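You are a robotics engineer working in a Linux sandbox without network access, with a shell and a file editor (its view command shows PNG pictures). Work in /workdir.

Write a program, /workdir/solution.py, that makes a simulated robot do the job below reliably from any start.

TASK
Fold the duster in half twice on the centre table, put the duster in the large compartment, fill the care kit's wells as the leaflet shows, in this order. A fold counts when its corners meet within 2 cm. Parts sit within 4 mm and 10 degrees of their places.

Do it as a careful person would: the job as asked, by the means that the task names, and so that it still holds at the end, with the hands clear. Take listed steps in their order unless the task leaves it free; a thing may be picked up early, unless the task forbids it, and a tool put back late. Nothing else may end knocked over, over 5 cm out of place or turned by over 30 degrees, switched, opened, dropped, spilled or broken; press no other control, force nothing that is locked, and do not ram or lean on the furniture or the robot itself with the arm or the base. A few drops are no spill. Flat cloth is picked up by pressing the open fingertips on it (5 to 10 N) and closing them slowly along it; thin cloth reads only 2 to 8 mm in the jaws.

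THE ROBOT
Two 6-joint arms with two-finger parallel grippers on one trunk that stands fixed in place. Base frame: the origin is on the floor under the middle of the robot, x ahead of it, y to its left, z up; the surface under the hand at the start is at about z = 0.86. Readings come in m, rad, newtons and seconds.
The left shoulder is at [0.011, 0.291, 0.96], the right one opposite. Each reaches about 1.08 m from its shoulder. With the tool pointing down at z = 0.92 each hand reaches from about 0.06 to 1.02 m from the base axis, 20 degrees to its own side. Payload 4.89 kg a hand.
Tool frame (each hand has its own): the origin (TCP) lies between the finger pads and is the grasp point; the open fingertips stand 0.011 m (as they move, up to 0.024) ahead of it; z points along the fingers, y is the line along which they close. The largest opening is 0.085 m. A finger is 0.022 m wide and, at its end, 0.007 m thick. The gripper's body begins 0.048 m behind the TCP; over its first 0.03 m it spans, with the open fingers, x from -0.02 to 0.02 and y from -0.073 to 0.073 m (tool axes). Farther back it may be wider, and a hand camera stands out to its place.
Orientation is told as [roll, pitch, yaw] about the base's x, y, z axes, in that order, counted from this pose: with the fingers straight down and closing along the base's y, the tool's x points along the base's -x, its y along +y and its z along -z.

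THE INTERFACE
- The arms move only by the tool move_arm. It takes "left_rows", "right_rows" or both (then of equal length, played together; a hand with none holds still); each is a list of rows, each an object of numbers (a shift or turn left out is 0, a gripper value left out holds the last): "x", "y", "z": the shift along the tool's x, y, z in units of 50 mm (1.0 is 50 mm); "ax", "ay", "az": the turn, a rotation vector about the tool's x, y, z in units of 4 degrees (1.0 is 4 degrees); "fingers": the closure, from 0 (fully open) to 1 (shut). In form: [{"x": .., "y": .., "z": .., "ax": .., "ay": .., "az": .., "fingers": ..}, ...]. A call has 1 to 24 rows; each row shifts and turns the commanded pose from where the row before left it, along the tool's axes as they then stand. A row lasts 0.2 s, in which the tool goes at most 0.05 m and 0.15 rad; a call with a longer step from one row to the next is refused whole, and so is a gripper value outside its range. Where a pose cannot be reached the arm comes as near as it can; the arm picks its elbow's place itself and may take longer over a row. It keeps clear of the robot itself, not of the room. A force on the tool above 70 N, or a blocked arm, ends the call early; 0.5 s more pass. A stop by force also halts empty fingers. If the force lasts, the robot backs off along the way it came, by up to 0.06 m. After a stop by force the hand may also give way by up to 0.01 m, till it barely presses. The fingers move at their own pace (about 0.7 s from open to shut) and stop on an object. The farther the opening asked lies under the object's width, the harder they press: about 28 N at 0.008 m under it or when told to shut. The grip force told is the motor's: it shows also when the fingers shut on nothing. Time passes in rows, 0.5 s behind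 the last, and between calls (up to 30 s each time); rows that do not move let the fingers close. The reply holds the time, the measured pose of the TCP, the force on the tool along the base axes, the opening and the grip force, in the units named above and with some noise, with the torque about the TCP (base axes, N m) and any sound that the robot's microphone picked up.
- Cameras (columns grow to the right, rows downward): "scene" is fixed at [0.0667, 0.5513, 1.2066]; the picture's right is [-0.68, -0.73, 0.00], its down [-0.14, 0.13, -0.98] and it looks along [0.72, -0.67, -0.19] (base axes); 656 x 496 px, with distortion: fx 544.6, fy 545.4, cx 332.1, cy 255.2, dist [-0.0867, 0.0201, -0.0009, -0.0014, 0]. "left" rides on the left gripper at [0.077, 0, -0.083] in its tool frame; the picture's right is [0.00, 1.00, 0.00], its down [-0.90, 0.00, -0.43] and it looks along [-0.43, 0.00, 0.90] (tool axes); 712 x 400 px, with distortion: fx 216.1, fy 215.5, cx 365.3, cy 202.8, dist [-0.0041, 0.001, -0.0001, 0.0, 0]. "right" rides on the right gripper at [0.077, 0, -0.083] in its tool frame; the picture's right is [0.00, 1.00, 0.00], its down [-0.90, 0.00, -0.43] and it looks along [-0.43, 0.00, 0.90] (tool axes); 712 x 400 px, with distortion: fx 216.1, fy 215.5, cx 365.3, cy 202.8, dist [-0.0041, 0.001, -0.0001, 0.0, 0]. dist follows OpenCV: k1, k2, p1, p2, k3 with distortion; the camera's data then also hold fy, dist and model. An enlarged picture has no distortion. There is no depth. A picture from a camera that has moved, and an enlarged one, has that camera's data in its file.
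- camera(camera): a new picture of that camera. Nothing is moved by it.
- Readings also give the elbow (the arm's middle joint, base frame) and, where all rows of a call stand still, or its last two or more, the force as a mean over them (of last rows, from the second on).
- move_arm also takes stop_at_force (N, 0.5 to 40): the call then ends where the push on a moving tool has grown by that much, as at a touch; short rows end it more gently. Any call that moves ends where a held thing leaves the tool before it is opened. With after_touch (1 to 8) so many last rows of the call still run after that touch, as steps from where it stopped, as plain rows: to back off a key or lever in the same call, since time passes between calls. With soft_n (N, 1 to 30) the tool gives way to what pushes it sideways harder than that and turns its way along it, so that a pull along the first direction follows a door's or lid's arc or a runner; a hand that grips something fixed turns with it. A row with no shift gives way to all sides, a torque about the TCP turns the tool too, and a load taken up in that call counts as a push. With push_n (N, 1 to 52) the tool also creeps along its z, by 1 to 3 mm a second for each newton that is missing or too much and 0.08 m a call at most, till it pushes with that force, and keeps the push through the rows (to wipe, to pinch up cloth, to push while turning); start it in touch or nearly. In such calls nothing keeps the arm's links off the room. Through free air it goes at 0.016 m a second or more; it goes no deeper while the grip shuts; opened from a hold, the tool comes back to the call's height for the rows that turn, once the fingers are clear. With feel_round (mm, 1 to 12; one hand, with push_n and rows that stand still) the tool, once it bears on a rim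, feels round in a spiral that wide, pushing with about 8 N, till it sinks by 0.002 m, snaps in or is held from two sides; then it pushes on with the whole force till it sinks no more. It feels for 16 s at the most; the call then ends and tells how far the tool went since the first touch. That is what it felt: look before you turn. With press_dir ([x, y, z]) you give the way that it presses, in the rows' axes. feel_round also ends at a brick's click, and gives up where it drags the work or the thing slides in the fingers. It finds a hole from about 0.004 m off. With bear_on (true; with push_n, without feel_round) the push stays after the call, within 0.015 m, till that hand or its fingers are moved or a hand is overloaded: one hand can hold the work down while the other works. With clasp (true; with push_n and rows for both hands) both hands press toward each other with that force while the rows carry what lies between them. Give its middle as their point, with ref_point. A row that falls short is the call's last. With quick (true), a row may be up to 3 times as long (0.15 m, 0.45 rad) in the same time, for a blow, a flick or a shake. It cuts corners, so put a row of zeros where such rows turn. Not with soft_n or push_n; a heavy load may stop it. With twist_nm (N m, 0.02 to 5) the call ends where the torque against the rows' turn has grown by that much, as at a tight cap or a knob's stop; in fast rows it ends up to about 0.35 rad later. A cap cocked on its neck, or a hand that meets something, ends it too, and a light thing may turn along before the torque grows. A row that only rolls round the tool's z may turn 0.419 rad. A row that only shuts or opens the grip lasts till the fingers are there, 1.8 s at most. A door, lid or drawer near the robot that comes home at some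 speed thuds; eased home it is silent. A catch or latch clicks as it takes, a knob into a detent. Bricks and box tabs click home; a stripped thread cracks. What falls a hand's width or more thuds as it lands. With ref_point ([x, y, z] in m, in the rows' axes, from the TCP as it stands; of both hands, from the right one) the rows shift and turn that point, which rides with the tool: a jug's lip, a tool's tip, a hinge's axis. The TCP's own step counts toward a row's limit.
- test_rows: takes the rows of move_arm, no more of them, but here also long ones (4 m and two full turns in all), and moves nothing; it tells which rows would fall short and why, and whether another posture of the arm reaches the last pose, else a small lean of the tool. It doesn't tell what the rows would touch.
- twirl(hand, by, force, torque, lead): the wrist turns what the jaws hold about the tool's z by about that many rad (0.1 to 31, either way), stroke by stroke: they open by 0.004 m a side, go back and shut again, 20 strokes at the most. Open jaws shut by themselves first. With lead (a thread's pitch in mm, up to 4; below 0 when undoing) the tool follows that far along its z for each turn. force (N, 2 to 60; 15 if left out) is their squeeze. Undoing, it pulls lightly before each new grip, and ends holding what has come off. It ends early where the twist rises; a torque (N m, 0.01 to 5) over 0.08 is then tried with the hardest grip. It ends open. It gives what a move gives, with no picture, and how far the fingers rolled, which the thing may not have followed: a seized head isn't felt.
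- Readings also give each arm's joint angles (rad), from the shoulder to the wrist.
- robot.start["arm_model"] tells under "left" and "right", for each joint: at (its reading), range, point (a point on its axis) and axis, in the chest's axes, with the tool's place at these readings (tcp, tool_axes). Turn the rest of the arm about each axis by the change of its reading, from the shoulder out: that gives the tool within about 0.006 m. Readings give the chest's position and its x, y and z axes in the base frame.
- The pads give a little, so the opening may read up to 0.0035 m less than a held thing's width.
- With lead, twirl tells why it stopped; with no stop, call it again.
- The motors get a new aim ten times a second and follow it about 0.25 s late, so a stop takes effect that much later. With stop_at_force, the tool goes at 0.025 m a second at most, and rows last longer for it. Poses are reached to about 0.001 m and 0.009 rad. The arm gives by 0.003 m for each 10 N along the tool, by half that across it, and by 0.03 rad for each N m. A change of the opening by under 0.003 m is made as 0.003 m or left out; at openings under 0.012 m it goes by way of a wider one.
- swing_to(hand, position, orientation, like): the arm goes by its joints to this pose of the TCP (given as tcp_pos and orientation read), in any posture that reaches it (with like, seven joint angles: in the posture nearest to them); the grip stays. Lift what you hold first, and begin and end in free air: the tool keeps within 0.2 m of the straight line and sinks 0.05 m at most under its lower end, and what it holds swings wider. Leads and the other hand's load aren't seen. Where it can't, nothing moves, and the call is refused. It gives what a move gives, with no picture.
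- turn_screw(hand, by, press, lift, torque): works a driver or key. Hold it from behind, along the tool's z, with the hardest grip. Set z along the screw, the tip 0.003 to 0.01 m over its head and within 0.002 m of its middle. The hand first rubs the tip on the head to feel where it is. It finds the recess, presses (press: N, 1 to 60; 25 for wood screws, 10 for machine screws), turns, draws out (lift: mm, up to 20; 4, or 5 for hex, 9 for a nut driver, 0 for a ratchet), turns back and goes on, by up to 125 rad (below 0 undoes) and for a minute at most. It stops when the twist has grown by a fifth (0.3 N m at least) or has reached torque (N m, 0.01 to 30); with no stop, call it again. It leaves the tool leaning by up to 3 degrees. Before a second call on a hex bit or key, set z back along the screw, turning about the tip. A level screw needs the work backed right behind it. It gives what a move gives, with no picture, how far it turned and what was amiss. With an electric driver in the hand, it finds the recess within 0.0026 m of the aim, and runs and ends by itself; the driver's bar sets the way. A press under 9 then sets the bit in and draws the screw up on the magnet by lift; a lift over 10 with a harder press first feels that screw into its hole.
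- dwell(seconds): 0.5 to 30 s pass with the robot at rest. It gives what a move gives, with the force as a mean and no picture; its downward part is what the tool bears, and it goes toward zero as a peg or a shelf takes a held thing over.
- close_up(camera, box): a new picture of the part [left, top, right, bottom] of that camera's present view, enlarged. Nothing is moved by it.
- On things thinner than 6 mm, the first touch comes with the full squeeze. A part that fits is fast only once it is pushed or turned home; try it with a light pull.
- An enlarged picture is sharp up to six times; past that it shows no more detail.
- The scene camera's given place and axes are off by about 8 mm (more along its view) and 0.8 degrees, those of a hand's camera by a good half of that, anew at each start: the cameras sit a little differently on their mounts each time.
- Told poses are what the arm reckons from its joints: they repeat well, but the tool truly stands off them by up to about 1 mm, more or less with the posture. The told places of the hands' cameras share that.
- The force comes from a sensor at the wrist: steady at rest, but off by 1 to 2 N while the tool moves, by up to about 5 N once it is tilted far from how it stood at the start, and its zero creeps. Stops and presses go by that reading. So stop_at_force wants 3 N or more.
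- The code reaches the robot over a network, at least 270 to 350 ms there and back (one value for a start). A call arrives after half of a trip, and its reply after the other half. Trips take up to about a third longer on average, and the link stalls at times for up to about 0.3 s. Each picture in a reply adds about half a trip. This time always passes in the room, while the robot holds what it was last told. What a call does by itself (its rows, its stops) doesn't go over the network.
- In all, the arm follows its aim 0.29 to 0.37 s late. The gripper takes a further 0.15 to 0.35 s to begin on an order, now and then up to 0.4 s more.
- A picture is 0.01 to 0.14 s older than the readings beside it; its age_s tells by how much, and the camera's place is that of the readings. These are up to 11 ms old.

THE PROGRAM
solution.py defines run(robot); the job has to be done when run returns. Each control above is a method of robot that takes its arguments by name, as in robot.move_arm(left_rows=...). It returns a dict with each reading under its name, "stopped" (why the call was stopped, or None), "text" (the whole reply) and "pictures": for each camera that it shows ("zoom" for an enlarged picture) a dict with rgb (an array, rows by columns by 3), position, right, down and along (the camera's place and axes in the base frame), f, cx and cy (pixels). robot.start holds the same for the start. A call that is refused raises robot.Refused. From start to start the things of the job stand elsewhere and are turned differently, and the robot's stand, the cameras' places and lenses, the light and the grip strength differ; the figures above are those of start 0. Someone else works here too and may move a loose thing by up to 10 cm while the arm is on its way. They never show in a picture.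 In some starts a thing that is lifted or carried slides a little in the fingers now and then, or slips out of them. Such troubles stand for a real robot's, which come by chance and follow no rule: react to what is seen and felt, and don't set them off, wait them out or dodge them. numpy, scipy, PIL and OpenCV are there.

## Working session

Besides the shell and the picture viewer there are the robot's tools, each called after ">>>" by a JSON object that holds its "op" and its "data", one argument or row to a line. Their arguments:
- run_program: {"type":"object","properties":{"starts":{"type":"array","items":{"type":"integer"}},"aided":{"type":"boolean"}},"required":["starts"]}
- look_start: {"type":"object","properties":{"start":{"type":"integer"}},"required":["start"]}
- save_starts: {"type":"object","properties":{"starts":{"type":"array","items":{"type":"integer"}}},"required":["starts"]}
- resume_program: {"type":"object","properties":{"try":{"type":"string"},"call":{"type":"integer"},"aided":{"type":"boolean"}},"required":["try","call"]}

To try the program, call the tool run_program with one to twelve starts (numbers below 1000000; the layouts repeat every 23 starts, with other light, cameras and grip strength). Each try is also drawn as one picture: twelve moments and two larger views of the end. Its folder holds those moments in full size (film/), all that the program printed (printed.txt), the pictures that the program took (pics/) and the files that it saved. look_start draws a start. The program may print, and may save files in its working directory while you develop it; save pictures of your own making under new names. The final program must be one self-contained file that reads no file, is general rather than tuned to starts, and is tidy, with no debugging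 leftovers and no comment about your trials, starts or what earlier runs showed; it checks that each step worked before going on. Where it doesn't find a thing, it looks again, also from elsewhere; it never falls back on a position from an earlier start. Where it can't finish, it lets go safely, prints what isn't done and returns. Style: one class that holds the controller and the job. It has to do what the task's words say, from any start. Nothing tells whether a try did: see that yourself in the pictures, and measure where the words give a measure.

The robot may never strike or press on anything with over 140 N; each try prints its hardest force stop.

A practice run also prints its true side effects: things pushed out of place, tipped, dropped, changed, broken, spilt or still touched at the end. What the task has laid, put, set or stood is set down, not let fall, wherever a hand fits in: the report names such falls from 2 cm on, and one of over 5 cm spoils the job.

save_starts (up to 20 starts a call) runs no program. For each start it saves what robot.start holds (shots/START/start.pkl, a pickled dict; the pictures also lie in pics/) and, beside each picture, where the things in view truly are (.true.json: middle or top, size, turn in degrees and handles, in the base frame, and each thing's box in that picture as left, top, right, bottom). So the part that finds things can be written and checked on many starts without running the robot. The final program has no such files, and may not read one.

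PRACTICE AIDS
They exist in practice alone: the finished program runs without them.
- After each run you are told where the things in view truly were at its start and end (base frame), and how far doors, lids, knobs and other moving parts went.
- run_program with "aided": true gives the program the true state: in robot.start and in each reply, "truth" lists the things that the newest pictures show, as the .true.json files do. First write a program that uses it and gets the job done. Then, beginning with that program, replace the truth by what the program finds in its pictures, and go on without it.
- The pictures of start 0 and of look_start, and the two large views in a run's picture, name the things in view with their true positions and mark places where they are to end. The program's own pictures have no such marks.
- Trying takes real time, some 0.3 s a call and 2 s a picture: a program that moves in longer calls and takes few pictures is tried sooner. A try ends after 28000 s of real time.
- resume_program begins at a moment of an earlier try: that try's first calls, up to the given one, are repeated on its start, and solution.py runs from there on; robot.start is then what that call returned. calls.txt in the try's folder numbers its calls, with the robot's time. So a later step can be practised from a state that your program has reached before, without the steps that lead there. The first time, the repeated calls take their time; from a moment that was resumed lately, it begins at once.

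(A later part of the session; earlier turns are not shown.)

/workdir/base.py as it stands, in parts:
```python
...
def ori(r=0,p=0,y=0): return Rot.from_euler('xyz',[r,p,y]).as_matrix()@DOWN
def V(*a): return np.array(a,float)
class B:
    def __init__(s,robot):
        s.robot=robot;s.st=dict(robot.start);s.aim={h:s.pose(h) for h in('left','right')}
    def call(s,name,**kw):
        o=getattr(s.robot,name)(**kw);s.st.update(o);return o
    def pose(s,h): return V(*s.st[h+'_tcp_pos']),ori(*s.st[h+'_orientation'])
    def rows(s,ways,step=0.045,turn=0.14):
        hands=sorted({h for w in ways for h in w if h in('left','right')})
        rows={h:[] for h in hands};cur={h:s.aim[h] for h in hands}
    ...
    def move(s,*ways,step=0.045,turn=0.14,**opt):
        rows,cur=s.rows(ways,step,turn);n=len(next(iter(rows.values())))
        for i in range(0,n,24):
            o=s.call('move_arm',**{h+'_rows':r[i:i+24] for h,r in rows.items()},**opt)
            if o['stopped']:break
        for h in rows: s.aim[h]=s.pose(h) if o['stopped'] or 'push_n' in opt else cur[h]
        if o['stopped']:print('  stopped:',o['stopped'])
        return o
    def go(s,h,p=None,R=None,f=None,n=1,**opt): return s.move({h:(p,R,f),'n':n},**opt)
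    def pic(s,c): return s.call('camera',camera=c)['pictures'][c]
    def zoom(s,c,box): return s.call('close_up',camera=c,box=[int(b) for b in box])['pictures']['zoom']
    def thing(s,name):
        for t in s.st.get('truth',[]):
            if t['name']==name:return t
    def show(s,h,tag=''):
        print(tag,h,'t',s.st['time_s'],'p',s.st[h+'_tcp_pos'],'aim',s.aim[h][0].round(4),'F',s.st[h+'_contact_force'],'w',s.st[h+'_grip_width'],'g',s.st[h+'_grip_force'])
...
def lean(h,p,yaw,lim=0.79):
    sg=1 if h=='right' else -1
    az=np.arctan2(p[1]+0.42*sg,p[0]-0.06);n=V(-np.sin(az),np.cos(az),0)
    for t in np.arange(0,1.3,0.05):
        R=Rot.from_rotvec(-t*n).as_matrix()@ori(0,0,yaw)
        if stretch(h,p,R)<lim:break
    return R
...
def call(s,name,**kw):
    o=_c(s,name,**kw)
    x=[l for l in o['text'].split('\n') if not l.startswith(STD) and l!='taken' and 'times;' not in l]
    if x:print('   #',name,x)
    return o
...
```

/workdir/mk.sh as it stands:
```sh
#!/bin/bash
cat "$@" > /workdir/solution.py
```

>>> {"op": "run_program", "data": {
  "starts": [0,3,10,11],
  "aided": true
}}

```text
start 0: the program ran to its end; ended at 94 s after 35 calls; force stops 0; side effects: none; picture: runs/005_start0/film.png
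truly, at the start (base frame, m): duster middle [0.785, 0.208, 0.88], its own corners [[0.81, 0.099, 0.861], [0.827, 0.204, 0.861], [0.791, 0.311, 0.861], [0.749, 0.122, 0.868]], 21% lying open; centre table top [1.015, 0.1, 0.86], turned 90.0 degrees; large compartment top [0.779, -0.161, 0.875], turned -90.0 degrees; polish bottle middle [0.607, -0.033, 0.92], turned 64.0 degrees; fret oil bottle middle [0.626, -0.224, 0.911], turned 81.0 degrees; dusting brush middle [0.584, -0.189, 0.896], turned 15.0 degrees; guitar slide middle [0.687, 0.051, 0.872], turned 0.0 degrees; bridge pin tube middle [0.629, -0.179, 0.895], turned 129.0 degrees; lube stick middle [0.574, -0.296, 0.869], turned 86.0 degrees; pick tin middle [0.633, -0.353, 0.887], turned -90.0 degrees; wax pot middle [0.606, -0.437, 0.888], turned -54.0 degrees; packing work board middle [0.745, -0.22, 0.865], turned -90.0 degrees; care kit case middle [0.779, -0.22, 0.883], turned -90.0 degrees
truly, at the end (base frame, m): duster middle [0.877, 0.151, 0.875], its own corners [[0.752, 0.128, 0.861], [0.842, 0.191, 0.87], [0.895, 0.31, 0.871], [0.857, 0.147, 0.883]], 32% lying open; large compartment top [0.779, -0.161, 0.875], turned -90.0 degrees; polish bottle middle [0.607, -0.033, 0.92], turned 64.0 degrees; fret oil bottle middle [0.626, -0.224, 0.911], turned 81.0 degrees; dusting brush middle [0.584, -0.189, 0.896], turned 15.0 degrees; guitar slide middle [0.687, 0.051, 0.872], turned 0.0 degrees; bridge pin tube middle [0.629, -0.179, 0.895], turned 129.0 degrees; lube stick middle [0.574, -0.296, 0.869], turned 86.0 degrees; pick tin middle [0.633, -0.353, 0.887], turned -90.0 degrees; wax pot middle [0.606, -0.437, 0.888], turned -54.0 degrees; gummed tape dispenser lever middle [0.891,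 0.592, 1.072], turned to -0.0 degrees (shut 0.0, open 40.0); gummed tape dispenser middle [0.828, 0.66, 0.951], turned -180.0 degrees; packing work board middle [0.745, -0.22, 0.865], turned -90.0 degrees; care kit case middle [0.779, -0.22, 0.883], turned -90.0 degrees; water pot middle [0.745, 0.695, 0.915], turned 90.0 degrees
truly, parts that move: gummed tape dispenser lever turns from 0 (shut) to 40 (open) degrees: -0 at the start, -0 to -0 on the way, -0 at the end; guitar g tuning peg turns from -360 (shut) to 360 (open) degrees: 0 at the start, 0 to 0 on the way, 0 at the end
open 0.21 [[0.81, 0.099, 0.861], [0.827, 0.204, 0.861], [0.791, 0.311, 0.861], [0.749, 0.122, 0.868]] 4
corner 0
shut left t 16.8 p [0.8074, 0.1103, 0.8872] aim [0.8074 0.1103 0.8872] F [-1.3, 0.9, 7.0] w 0.0069 g 3.9
top left t 21.8 p [0.8659, 0.4256, 1.2665] aim [0.8651 0.4251 1.27  ] F [-0.2, -1.2, -0.7] w 0.002 g 27.7
open 0.42 [[0.615, 0.185, 0.867], [0.769, 0.292, 0.861], [0.873, 0.381, 0.861], [0.759, 0.327, 0.861]] 74
pull 1 [0.015 0.172 0.056 0.168]
shut left t 47.2 p [0.7629, 0.3013, 0.8887] aim [0.7629 0.3013 0.8887] F [0.6, -1.9, 7.2] w 0.0056 g 4.4
open 0.35 [[0.69, 0.164, 0.861], [0.819, 0.211, 0.861], [0.915, 0.337, 0.87], [0.784, 0.237, 0.861]] 125
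pull 1 [0.093 0.221 0.081 0.114]
shut left t 65.8 p [0.8096, 0.2214, 0.8883] aim [0.8096 0.2214 0.8883] F [-1.5, 0.8, 7.4] w 0.002 g 27.6
   # move_arm ['left hand out of reach, approached as far as the arm can: row 7 (row 7: joint 3 at its end (1 is at the shoulder); short by 0.008 m and 0.0 rad)']
   # move_arm ['left hand out of reach, approached as far as the arm can: row 1 (row 1: joint 3 at its end (1 is at the shoulder); short by 0.031 m and 0.0 rad)']
open 0.32 [[0.754, 0.129, 0.861], [0.842, 0.192, 0.869], [0.894, 0.31, 0.87], [0.86, 0.136, 0.871]] 157
pull 3 [0.113 0.133 0.118 0.191]
shut left t 84.5 p [0.7759, 0.2226, 0.8836] aim [0.7759 0.2226 0.8836] F [-0.8, 0.2, 7.1] w 0.0 g 20.0
   # move_arm ['left hand out of reach, approached as far as the arm can: row 8 (row 8: joint 3 at its end (1 is at the shoulder); short by 0.014 m and 0.0 rad)']
   # move_arm ['left hand out of reach, approached as far as the arm can: row 1 (row 1: joint 3 at its end (1 is at the shoulder); short by 0.03 m and 0.0 rad)']
open 0.32 [[0.752, 0.128, 0.861], [0.842, 0.191, 0.87], [0.895, 0.31, 0.871], [0.857, 0.147, 0.883]] 173

start 3: the program ran to its end; ended at 91 s after 35 calls; force stops 0; side effects: none; picture: runs/005_start3/film.png
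truly, at the start (base frame, m): duster middle [0.721, 0.187, 0.88], its own corners [[0.745, 0.075, 0.861], [0.758, 0.176, 0.861], [0.703, 0.295, 0.861], [0.69, 0.108, 0.866]], 20% lying open; centre table top [1.015, 0.1, 0.86], turned 90.0 degrees; large compartment top [0.779, -0.161, 0.875], turned -90.0 degrees; polish bottle middle [0.634, -0.091, 0.92], turned -128.0 degrees; fret oil bottle middle [0.583, -0.156, 0.901], turned -32.0 degrees; dusting brush middle [0.648, -0.257, 0.906], turned 173.0 degrees; guitar slide middle [0.689, -0.01, 0.899], turned 139.0 degrees; bridge pin tube middle [0.615, -0.371, 0.895], turned -116.0 degrees; lube stick middle [0.71, -0.454, 0.883], turned -13.0 degrees; pick tin middle [0.628, -0.308, 0.887], turned 108.0 degrees; wax pot middle [0.556, -0.406, 0.875], turned -93.0 degrees; packing work board middle [0.745, -0.22, 0.865], turned -90.0 degrees; care kit case middle [0.779, -0.22, 0.883], turned -90.0 degrees
truly, at the end (base frame, m): duster middle [0.878, 0.204, 0.872], its own corners [[0.728, 0.198, 0.861], [0.807, 0.263, 0.873], [0.882, 0.328, 0.865], [0.924, 0.173, 0.896]], 33% lying open; centre table top [1.015, 0.1, 0.86], turned 90.0 degrees; large compartment top [0.779, -0.161, 0.875], turned -90.0 degrees; polish bottle middle [0.634, -0.091, 0.92], turned -128.0 degrees; fret oil bottle middle [0.583, -0.156, 0.901], turned -32.0 degrees; dusting brush middle [0.648, -0.257, 0.906], turned 173.0 degrees; guitar slide middle [0.689, -0.01, 0.899], turned 139.0 degrees; bridge pin tube middle [0.615, -0.371, 0.895], turned -116.0 degrees; lube stick middle [0.71, -0.454, 0.883], turned -13.0 degrees; pick tin middle [0.628, -0.308, 0.887], turned 108.0 degrees; wax pot middle [0.556, -0.406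, 0.875], turned -93.0 degrees; gummed tape dispenser lever middle [0.891, 0.592, 1.072], turned to -0.0 degrees (shut 0.0, open 40.0); gummed tape dispenser middle [0.828, 0.66, 0.951], turned -180.0 degrees; water pot middle [0.745, 0.695, 0.915], turned 90.0 degrees; packing work board middle [0.745, -0.22, 0.865], turned -90.0 degrees; care kit case middle [0.779, -0.22, 0.883], turned -90.0 degrees
truly, parts that move: gummed tape dispenser lever turns from 0 (shut) to 40 (open) degrees: -0 at the start, -0 to -0 on the way, -0 at the end; guitar g tuning peg turns from -360 (shut) to 360 (open) degrees: 0 at the start, 0 to 0 on the way, 0 at the end; guitar b tuning peg turns from -360 (shut) to 360 (open) degrees: 0 at the start, 0 to 0 on the way, 0 at the end; guitar high e tuning peg turns from -360 (shut) to 360 (open) degrees: 0 at the start, 0 to 0 on the way, 0 at the end
open 0.2 [[0.745, 0.075, 0.861], [0.758, 0.176, 0.861], [0.703, 0.295, 0.861], [0.69, 0.108, 0.866]] 3
corner 0
shut left t 16.8 p [0.7428, 0.0866, 0.8868] aim [0.7428 0.0866 0.8868] F [1.5, -0.1, 6.2] w 0.0019 g 9.8
top left t 22.0 p [0.8668, 0.4253, 1.2669] aim [0.8651 0.4251 1.27  ] F [-0.5, -0.5, -0.1] w 0.0019 g 9.7
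open 0.4 [[0.616, 0.151, 0.868], [0.766, 0.301, 0.861], [0.84, 0.465, 0.862], [0.768, 0.319, 0.861]] 71
pull 1 [0.034 0.193 0.047 0.175]
shut left t 43.2 p [0.7572, 0.3089, 0.8873] aim [0.7572 0.3089 0.8873] F [-1.3, 0.9, 8.5] w 0.0035 g 27.4
   # move_arm ['left hand out of reach, approached as far as the arm can: row 2 (row 2: joint 3 at its end (1 is at the shoulder); short by 0.021 m and 0.0 rad)']
open 0.34 [[0.724, 0.185, 0.862], [0.815, 0.254, 0.869], [0.9, 0.337, 0.867], [0.848, 0.255, 0.865]] 111
pull 3 [0.127 0.102 0.108 0.251]
shut left t 61.5 p [0.8391, 0.2629, 0.8858] aim [0.8391 0.2629 0.8858] F [0.4, 0.0, 7.6] w 0.0011 g 25.6
   # move_arm ['left hand out of reach, approached as far as the arm can: row 7 (row 7: joint 3 at its end (1 is at the shoulder); short by 0.018 m and 0.0 rad)']
   # move_arm ['left hand out of reach, approached as far as the arm can: row 1 (row 1: joint 3 at its end (1 is at the shoulder); short by 0.031 m and 0.0 rad)']
open 0.33 [[0.729, 0.198, 0.861], [0.808, 0.26, 0.875], [0.88, 0.325, 0.864], [0.926, 0.173, 0.895]] 141
pull 3 [0.131 0.098 0.129 0.133]
shut left t 80.8 p [0.813, 0.2959, 0.8832] aim [0.813  0.2959 0.8832] F [-2.6, 2.7, 6.7] w 0.0 g 20.2
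   # move_arm ['left hand out of reach, approached as far as the arm can: row 8 (row 8: joint 3 at its end (1 is at the shoulder); short by 0.006 m and 0.0 rad)']
   # move_arm ['left hand out of reach, approached as far as the arm can: row 1 (row 1: joint 3 at its end (1 is at the shoulder); short by 0.03 m and 0.0 rad)']
open 0.33 [[0.728, 0.198, 0.861], [0.807, 0.263, 0.873], [0.882, 0.328, 0.865], [0.924, 0.173, 0.896]] 164

start 10: the program ran to its end; ended at 88 s after 35 calls; force stops 2, the hardest at 70 N; side effects: none; picture: runs/005_start10/film.png
truly, at the start (base frame, m): duster middle [0.768, 0.151, 0.88], its own corners [[0.771, 0.037, 0.861], [0.812, 0.13, 0.861], [0.779, 0.263, 0.861], [0.719, 0.065, 0.87]], 23% lying open; centre table top [1.015, 0.0, 0.86], turned 90.0 degrees; large compartment top [0.779, -0.261, 0.875], turned -90.0 degrees; polish bottle middle [0.65, -0.117, 0.92], turned 81.0 degrees; fret oil bottle middle [0.618, -0.353, 0.911], turned 161.0 degrees; dusting brush middle [0.633, -0.239, 0.906], turned -90.0 degrees; guitar slide middle [0.729, -0.122, 0.899], turned -103.0 degrees; bridge pin tube middle [0.585, -0.266, 0.885], turned 97.0 degrees; lube stick middle [0.602, -0.426, 0.893], turned 23.0 degrees; pick tin middle [0.707, -0.53, 0.887], turned 145.0 degrees; wax pot middle [0.636, -0.577, 0.875], turned 6.0 degrees; packing work board middle [0.745, -0.32, 0.865], turned -90.0 degrees; care kit case middle [0.779, -0.32, 0.883], turned -90.0 degrees
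truly, at the end (base frame, m): duster middle [0.942, 0.175, 0.873], its own corners [[0.992, 0.061, 0.861], [0.978, 0.158, 0.861], [0.972, 0.283, 0.861], [0.864, 0.094, 0.861]], 32% lying open; centre table top [1.015, 0.0, 0.86], turned 90.0 degrees; large compartment top [0.779, -0.261, 0.875], turned -90.0 degrees; polish bottle middle [0.65, -0.117, 0.92], turned 81.0 degrees; fret oil bottle middle [0.618, -0.353, 0.911], turned 161.0 degrees; dusting brush middle [0.633, -0.239, 0.906], turned -90.0 degrees; guitar slide middle [0.729, -0.122, 0.899], turned -103.0 degrees; bridge pin tube middle [0.585, -0.266, 0.885], turned 97.0 degrees; lube stick middle [0.602, -0.426, 0.893], turned 23.0 degrees; pick tin middle [0.707, -0.53, 0.887], turned 145.0 degrees; wax pot middle [0.636, -0.577, 0.875], turned 6.0 degrees; packing work board middle [0.745, -0.32, 0.865], turned -90.0 degrees; care kit case middle [0.779, -0.32, 0.883], turned -90.0 degrees
truly, parts that move: gummed tape dispenser lever turns from 0 (shut) to 40 (open) degrees: -0 at the start, -0 to -0 on the way, -0 at the end; guitar g tuning peg turns from -360 (shut) to 360 (open) degrees: 0 at the start, 0 to 0 on the way, 0 at the end; guitar b tuning peg turns from -360 (shut) to 360 (open) degrees: 0 at the start, 0 to 0 on the way, 0 at the end; guitar high e tuning peg turns from -360 (shut) to 360 (open) degrees: 0 at the start, 0 to 0 on the way, 0 at the end
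d one']
  stopped: stopped in row 12 (left hand): the force on the tool passed its limit at 70 N (the readings are from after the stop); the commanded pose is now the measured one
   # move_arm ['stops so far: 1, the hardest at 70 N']
   # move_arm ['stops so far: 1, the hardest at 70 N']
shut left t 61.6 p [0.9028, 0.1395, 0.8867] aim [0.9028 0.1395 0.8867] F [0.4, -0.4, 6.1] w 0.002 g 29.5
   # move_arm ['left hand out of reach, approached as far as the arm can: row 2 (row 2: joint 3 at its end (1 is at the shoulder); short by 0.019 m and 0.0 rad)', 'stops so far: 1, the hardest at 70 N']
   # move_arm ['stops so far: 1, the hardest at 70 N']
   # move_arm ['left hand out of reach, approached as far as the arm can: row 1 (row 1: joint 3 at its end (1 is at the shoulder); short by 0.029 m and 0.0 rad)', 'stops so far: 1, the hardest at 70 N']
   # move_arm ['stops so far: 1, the hardest at 70 N']
open 0.32 [[0.992, 0.061, 0.861], [0.978, 0.158, 0.861], [0.972, 0.283, 0.861], [0.864, 0.094, 0.861]] 137
pull 1 [0.068 0.159 0.106 0.11 ]
   # move_arm ['stops so far: 2, the hardest at 70 N', 'stopped in row 11 (left hand): the force on the tool passed its limit at 70 N (the readings are from after the stop); the commanded pose is now the measured one']
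  stopped: stopped in row 11 (left hand): the force on the tool passed its limit at 70 N (the readings are from after the stop); the commanded pose is now the measured one
   # move_arm ['stops so far: 2, the hardest at 70 N']
   # move_arm ['stops so far: 2, the hardest at 70 N', 'stopped in row 4 (left hand): the held thing left the tool; the commanded pose is now the measured one']
  stopped: stopped in row 4 (left hand): the held thing left the tool; the commanded pose is now the measured one
shut left t 79.1 p [0.7794, 0.1143, 0.8841] aim [0.7794 0.1143 0.8841] F [-0.4, -0.6, 0.3] w 0.0228 g 0.8
   # move_arm ['left hand out of reach, approached as far as the arm can: row 7 (row 7: joint 3 at its end (1 is at the shoulder); short by 0.012 m and 0.0 rad)', 'stops so far: 2, the hardest at 70 N']
   # move_arm ['stops so far: 2, the hardest at 70 N']
   # move_arm ['left hand out of reach, approached as far as the arm can: row 1 (row 1: joint 3 at its end (1 is at the shoulder); short by 0.03 m and 0.0 rad)', 'stops so far: 2, the hardest at 70 N']
   # move_arm ['stops so far: 2, the hardest at 70 N']
open 0.32 [[0.992, 0.061, 0.861], [0.978, 0.158, 0.861], [0.972, 0.283, 0.861], [0.864, 0.094, 0.861]] 150

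start 11: the program ran to its end; ended at 98 s after 35 calls; force stops 0; side effects: none; picture: runs/005_start11/film.png
truly, at the start (base frame, m): duster middle [0.774, 0.129, 0.88], its own corners [[0.857, 0.042, 0.861], [0.834, 0.152, 0.861], [0.751, 0.226, 0.861], [0.748, 0.028, 0.875]], 24% lying open; centre table top [1.065, 0.0, 0.86], turned 90.0 degrees; large compartment top [0.829, -0.261, 0.875], turned -90.0 degrees; polish bottle middle [0.756, -0.116, 0.92], turned 59.0 degrees; fret oil bottle middle [0.653, -0.127, 0.911], turned 9.0 degrees; dusting brush middle [0.688, -0.175, 0.906], turned -85.0 degrees; guitar slide middle [0.648, -0.28, 0.899], turned 91.0 degrees; bridge pin tube middle [0.687, -0.334, 0.895], turned 147.0 degrees; lube stick middle [0.759, -0.517, 0.893], turned -149.0 degrees; pick tin middle [0.677, -0.48, 0.887], turned -171.0 degrees; wax pot middle [0.696, -0.541, 0.888], turned 132.0 degrees; packing work board middle [0.795, -0.32, 0.865], turned -90.0 degrees; care kit case middle [0.829, -0.32, 0.883], turned -90.0 degrees
truly, at the end (base frame, m): duster middle [0.694, 0.288, 0.869], its own corners [[0.623, 0.115, 0.877], [0.625, 0.338, 0.877], [0.86, 0.359, 0.89], [0.652, 0.344, 0.867]], 41% lying open; centre table top [1.065, 0.0, 0.86], turned 90.0 degrees; large compartment top [0.829, -0.261, 0.875], turned -90.0 degrees; polish bottle middle [0.756, -0.116, 0.92], turned 59.0 degrees; fret oil bottle middle [0.653, -0.127, 0.911], turned 9.0 degrees; dusting brush middle [0.688, -0.175, 0.906], turned -85.0 degrees; guitar slide middle [0.648, -0.28, 0.899], turned 91.0 degrees; bridge pin tube middle [0.687, -0.334, 0.895], turned 147.0 degrees; lube stick middle [0.759, -0.517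, 0.893], turned -149.0 degrees; pick tin middle [0.677, -0.48, 0.887], turned -171.0 degrees; wax pot middle [0.696, -0.541, 0.888], turned 132.0 degrees; packing work board middle [0.795, -0.32, 0.865], turned -90.0 degrees; care kit case middle [0.829, -0.32, 0.883], turned -90.0 degrees; gummed tape dispenser lever middle [0.941, 0.492, 1.072], turned to -0.0 degrees (shut 0.0, open 40.0); gummed tape dispenser middle [0.878, 0.56, 0.951], turned -180.0 degrees
truly, parts that move: gummed tape dispenser lever turns from 0 (shut) to 40 (open) degrees: -0 at the start, -0 to -0 on the way, -0 at the end; guitar g tuning peg turns from -360 (shut) to 360 (open) degrees: 0 at the start, 0 to 0 on the way, 0 at the end
open 0.24 [[0.857, 0.042, 0.861], [0.834, 0.152, 0.861], [0.751, 0.226, 0.861], [0.748, 0.028, 0.875]] 3
corner 0
shut left t 11.8 p [0.8487, 0.0499, 0.8869] aim [0.8487 0.0499 0.8869] F [-0.9, -0.1, 7.1] w 0.002 g 43.9
top left t 17.6 p [0.9172, 0.3262, 1.2659] aim [0.9151 0.3251 1.27  ] F [-0.7, 1.5, 0.7] w 0.002 g 43.8
open 0.42 [[0.669, 0.082, 0.861], [0.836, 0.156, 0.862], [0.899, 0.359, 0.873], [0.85, 0.192, 0.863]] 63
pull 3 [0.004 0.127 0.041 0.234]
shut left t 41.4 p [0.86, 0.184, 0.8876] aim [0.86   0.184  0.8876] F [-0.7, -0.2, 6.3] w 0.0056 g 7.3
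open 0.4 [[0.6, 0.139, 0.874], [0.671, 0.308, 0.866], [0.848, 0.356, 0.914], [0.673, 0.348, 0.864]] 106
pull 1 [0.071 0.211 0.059 0.134]
shut left t 64.0 p [0.663, 0.3174, 0.8879] aim [0.663  0.3174 0.8879] F [1.7, 0.6, 6.5] w 0.0073 g 10.8
open 0.3 [[0.644, 0.139, 0.872], [0.838, 0.144, 0.874], [0.832, 0.35, 0.89], [0.834, 0.183, 0.885]] 166
pull 3 [0.082 0.129 0.11  0.215]
shut left t 87.7 p [0.8428, 0.1754, 0.8888] aim [0.8428 0.1754 0.8888] F [0.6, -1.4, 6.7] w 0.0056 g 8.0
open 0.41 [[0.623, 0.115, 0.877], [0.625, 0.338, 0.877], [0.86, 0.359, 0.89], [0.652, 0.344, 0.867]] 221
```

```bash
cd /workdir; ls runs
```

```text
003_start0
004_start0
005_start0
005_start10
005_start11
005_start3
```

```bash
cd /workdir; python3 - <<'E'
import cv2,glob,numpy as np
rows=[]
for s in (0,3,10,11):
    fs=sorted(glob.glob(f'runs/005_start{s}/pics/*left.png'))[1:5]
    rows.append(np.hstack([cv2.resize(cv2.imread(f)[60:290,250:480],None,fx=1.5,fy=1.5,interpolation=cv2.INTER_CUBIC) for f in fs]))
cv2.imwrite('v/m.png',np.vstack(rows))
E
```

```text
(no output)
```

View /workdir/v/m.png

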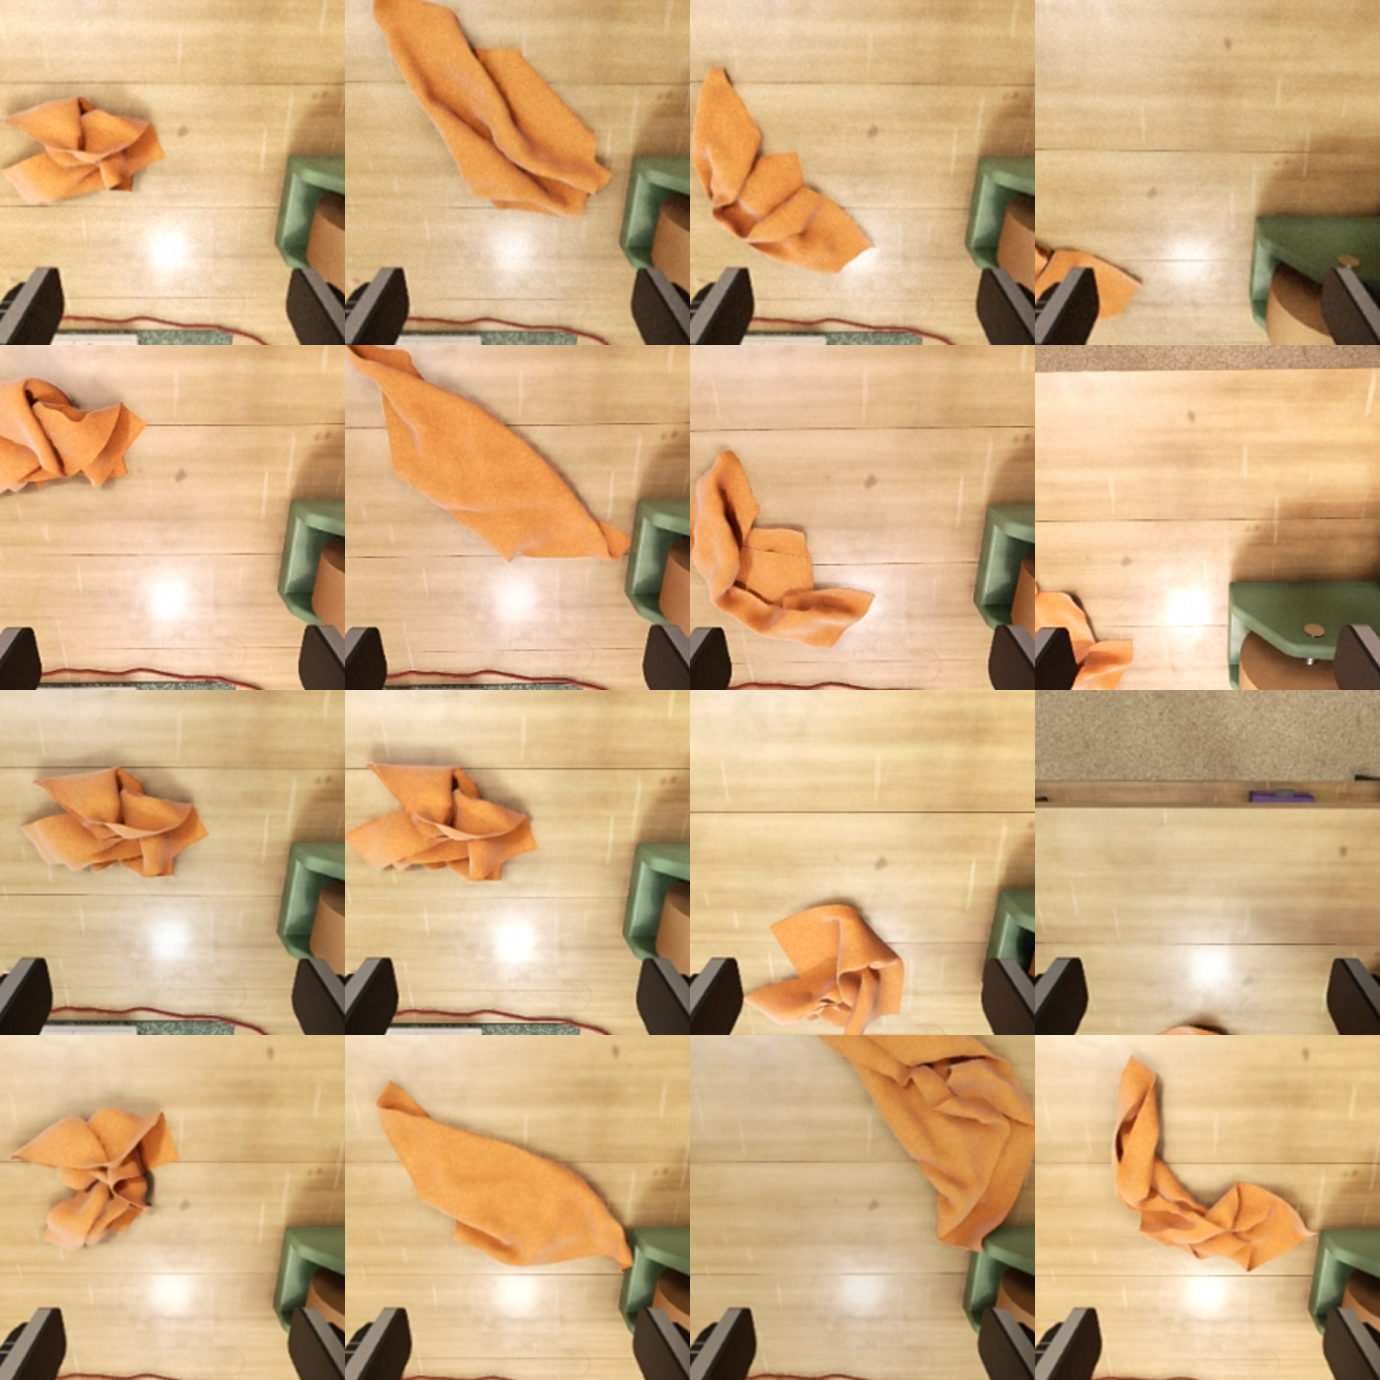

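```bash
cd /workdir; python3 - <<'E'
s=open('base.py').read()
s=s.replace("""s.aim[h]=s.pose(h) if o['stopped'] or 'push_n' in opt else cur[h]""","""s.aim[h]=s.pose(h) if o['stopped'] or 'push_n' in opt or 'out of reach' in o['text'] else cur[h]""")
s=s.replace("if o['stopped']:break","if o['stopped'] or 'out of reach' in o['text']:break")
s=s.replace("class B:","_log=open('log.txt','w')\ndef print(*a): _log.write(' '.join(map(str,a))+'\\n');_log.flush()\nclass B:")
s=s.replace("and l!='taken'","and l!='taken' and not l.startswith('stops so far')")
open('base.py','w').write(s)
E
cat > e3.py <<'E'
def run(robot):
    s=B(robot);c=s.st['pictures']['scene'];out=[]
    p=V(0.50,0.15,1.10);d=p-c['position'];yaw=np.arctan2(d[1],d[0])
    def shot():
        q=s.pose('left')[0]+V(0,0,0.08)-c['position'];z=q@c['along'];u=c['cx']+c['f']*(q@c['right'])/z;v=c['cy']+c['f']*(q@c['down'])/z
        out.append((s.zoom('scene',[u-135,v-105,u+135,v+105]),s.pose('left'),s.st['left_grip_width']))
    for f in(0,0.5,0.75,1):
        s.go('left',p,ori(0,0,yaw),f,n=5);shot();out.append((s.pic('left'),s.pose('left'),s.st['left_grip_width']))
    s.go('left',p,ori(0,0,yaw+np.pi/2),0.5);shot()
    pickle.dump(out,open('out.pkl','wb'))
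E
./mk.sh base.py e3.py
```

```text
(no output)
```

>>> {"op": "run_program", "data": {
  "starts": [0]
}}

```text
start 0: the program ran to its end; ended at 17 s after 14 calls; force stops 0; side effects: none; picture: runs/006_start0/film.png
truly, at the start (base frame, m): duster middle [0.785, 0.208, 0.88], its own corners [[0.81, 0.099, 0.861], [0.827, 0.204, 0.861], [0.791, 0.311, 0.861], [0.749, 0.122, 0.868]], 21% lying open; centre table top [1.015, 0.1, 0.86], turned 90.0 degrees; large compartment top [0.779, -0.161, 0.875], turned -90.0 degrees; polish bottle middle [0.607, -0.033, 0.92], turned 64.0 degrees; fret oil bottle middle [0.626, -0.224, 0.911], turned 81.0 degrees; dusting brush middle [0.584, -0.189, 0.896], turned 15.0 degrees; guitar slide middle [0.687, 0.051, 0.872], turned 0.0 degrees; bridge pin tube middle [0.629, -0.179, 0.895], turned 129.0 degrees; lube stick middle [0.574, -0.296, 0.869], turned 86.0 degrees; pick tin middle [0.633, -0.353, 0.887], turned -90.0 degrees; wax pot middle [0.606, -0.437, 0.888], turned -54.0 degrees; packing work board middle [0.745, -0.22, 0.865], turned -90.0 degrees; care kit case middle [0.779, -0.22, 0.883], turned -90.0 degrees
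truly, at the end (base frame, m): duster middle [0.785, 0.208, 0.88], its own corners [[0.81, 0.099, 0.861], [0.827, 0.204, 0.861], [0.791, 0.311, 0.861], [0.749, 0.122, 0.868]], 21% lying open; centre table top [1.015, 0.1, 0.86], turned 90.0 degrees; large compartment top [0.779, -0.161, 0.875], turned -90.0 degrees; polish bottle middle [0.607, -0.033, 0.92], turned 64.0 degrees; fret oil bottle middle [0.626, -0.224, 0.911], turned 81.0 degrees; dusting brush middle [0.584, -0.189, 0.896], turned 15.0 degrees; guitar slide middle [0.687, 0.051, 0.872], turned 0.0 degrees; bridge pin tube middle [0.629, -0.179, 0.895], turned 129.0 degrees; lube stick middle [0.574, -0.296, 0.869], turned 86.0 degrees; pick tin middle [0.633, -0.353, 0.887], turned -90.0 degrees; wax pot middle [0.606, -0.437, 0.888], turned -54.0 degrees; packing work board middle [0.745, -0.22, 0.865], turned -90.0 degrees; care kit case middle [0.779, -0.22, 0.883], turned -90.0 degrees
```

```bash
cd /workdir; d=$(ls -d runs/* | tail -1); ls $d; cat $d/log.txt; python3 - $d <<'E'
import sys,pickle,cv2,numpy as np
o=pickle.load(open(sys.argv[1]+'/out.pkl','rb'));ims=[]
for k in (0,2,4,6,8):
    c,(p,R),w=o[k];ax=1 if k<8 else 0
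    a,b=np.meshgrid(np.arange(-240,240)*0.0005,np.arange(-400,80)*0.0005)
    P=p+a[...,None]*R[:,ax]+b[...,None]*R[:,2]-c['position'];z=P@c['along']
    im=cv2.remap(c['rgb'][...,::-1].copy(),(c['cx']+c['f']*(P@c['right'])/z).astype('f4'),(c['cy']+c['f']*(P@c['down'])/z).astype('f4'),1)
    im=(255*(im/255.)**0.6).astype('u1');g=im.copy()
    for i in range(0,480,40):cv2.line(g,(i,0),(i,480),(0,0,255) if i==240 else (255,255,0),1);cv2.line(g,(0,i),(480,i),(0,0,255) if i==400 else (255,255,0),1)
    ims.append(cv2.addWeighted(im,0.65,g,0.35,0));print(w)
ims.append(ims[0]*0)
cv2.imwrite('v/m.png',np.vstack([np.hstack(ims[:3]),np.hstack(ims[3:])]))
E
```

```text
calls.txt
film
film.png
log.txt
out.pkl
pics
printed.txt
solution.py
0.0853
0.0424
0.0211
0.0
0.0424
```

View /workdir/v/m.png

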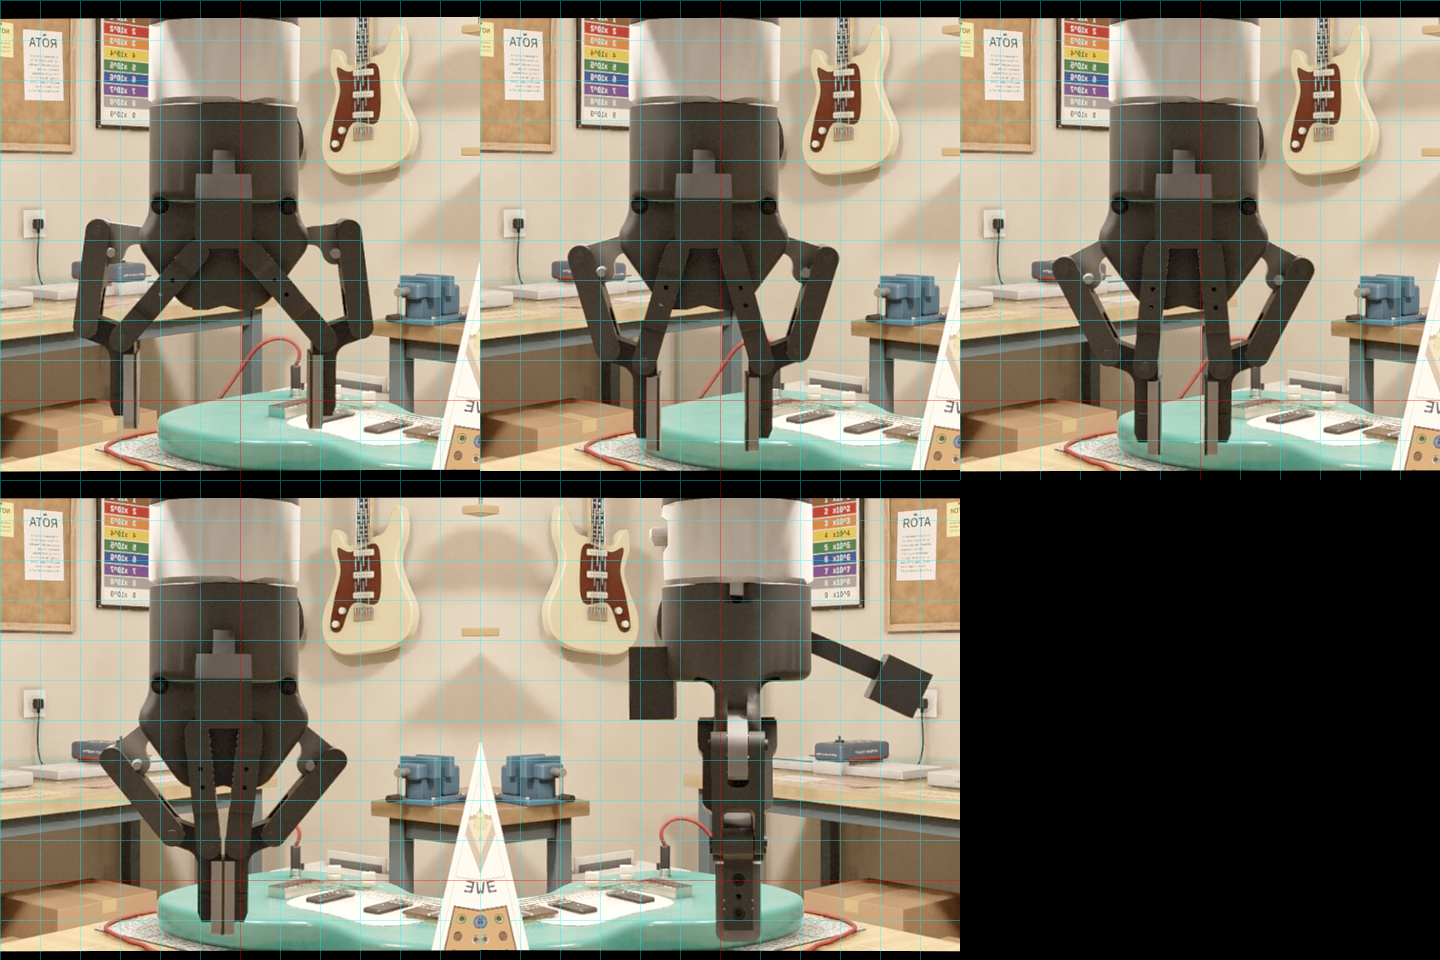

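```bash
cd /workdir
cat > e4.py <<'E'
def unit(d):d=np.array(d,float);d[2]=0;return d/np.linalg.norm(d)
def wrap(y,about=0):return (y-about+np.pi/2)%np.pi-np.pi/2+about
class Lab(B):
    def du(s,h='left'):
        s.pic(h);d=s.thing('duster');print('  t',s.st['time_s'],'open',d['lies_open'],d['own_corners']);return np.array(d['own_corners']),V(*d['centre'])
    def look(s):
        p=V(min(s.c[0]+0.0,0.80),s.c[1]+0.45,1.17);s.go('left',p,lean('left',p,0),0);return s.du()
    def pinch(s,H,c,d,inset=0.012,f=0.45):
        yaw=wrap(np.arctan2(d[1],d[0])+np.pi/2,0.3 if H=='right' else 0)
        p=c+inset*d;R=lean(H,V(p[0],p[1],0.93),yaw,0.80)
        s.move({H:(V(p[0],p[1],0.98),lean(H,V(p[0],p[1],0.98),yaw,0.80),f)},{H:(V(p[0],p[1],0.895),R)})
        s.go(H,n=5,push_n=7);s.pic(H);s.go(H,f=(f,1),n=8,push_n=7);s.go(H,s.aim[H][0]+V(0,0,0.03),n=3);s.show(H,'shut');s.pic(H);return yaw
    def two(s,pr,pl,yr,yl): return {'right':(pr,lean('right',pr,yr)),'left':(pl,lean('left',pl,yl))}
    def lay(s,span,depth,yr,yl,end):
        hi=0.885+depth+0.03;x0=end[0]+depth
        pr,pl=s.aim['right'][0],s.aim['left'][0];now=np.linalg.norm((pr-pl)[:2])
        s.move(s.two(V(*pr[:2],hi),V(*pl[:2],hi),*s.yaws),step=0.035)
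        e=V(0,1,0);a=V(x0-0.04,end[1],hi+0.02);w=min(now,span)-0.01
        s.move(s.two(a,a+e*w,yr,yl),step=0.035)
        s.move(s.two(a,a+e*(w+0.08),yr,yl),step=0.004,stop_at_force=3);s.show('left','stretch');s.show('right','stretch')
        w=np.linalg.norm(s.pose('left')[0]-s.pose('right')[0]);print('span',w,span);w-=0.006
        s.du('scene')
        a=V(x0,end[1],hi);b=V(end[0],end[1],0.895)
        s.move(s.two(a,a+e*w,yr,yl),s.two(b,b+e*w,yr,yl),step=0.025);s.yaws=[yr,yl]
def run(robot):
    s=Lab(robot);s.c=c=V(*s.thing('large compartment')['top'])
    cs,m=s.look()
    yl=s.pinch('left',m+V(0.0,0.05,0),V(0,-1,0),0,0.6)
    u=unit(V(1,1.2,0));tip=V(c[0]-0.12,c[1]+0.35,0.86)
    a=tip+V(0,0,0.38);b=tip+0.27*u+V(0,0,0.07);top=V(*s.aim['left'][0][:2],1.24)
    s.move({'left':(top,lean('left',top,yl))},{'left':(a,lean('left',a,-0.7))},step=0.035)
    cs,m=s.du('scene');i=int(np.argmin(cs[:,2]));L=a[2]-cs[i,2];print('lowest',i,L)
    s.move({'left':(tip+V(0,0,L-0.01),lean('left',a,-0.7))},{'left':(b,lean('left',b,-0.7))},step=0.025)
    p=tip+V(-0.04,-0.04,0.19);s.go('right',p,lean('right',p,0.7));cs,m=s.du('right')
    yr=s.pinch('right',cs[i],unit(s.aim['left'][0]-cs[i]));s.yaws=[yr,-0.7]
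    s.lay(L-0.025,0.23,0,0,V(c[0]-0.16,c[1]+0.31,0))
    s.go('left',f=0.4,n=3);s.go('left',s.aim['left'][0]+V(0,0,0.08))
    cs,m=s.look();j=max(((i+1)%4,(i+3)%4),key=lambda k:cs[k,0]);print('adjacent',j)
    yl=s.pinch('left',cs[j],unit(m-cs[j]));s.yaws[1]=yl
    s.lay(0.25,0.265,-0.0,0.0,V(c[0]-0.17,c[1]+0.33,0))
    s.move({'left':(None,None,0.5),'right':(None,None,0.5),'n':3});s.move({h:(s.aim[h][0]+V(-0.03,0,0.08),None) for h in('left','right')})
    s.go('right',V(0.55,-0.25,1.15),ori())
    cs,m=s.look()
E
./mk.sh base.py e4.py
```

```text
(no output)
```

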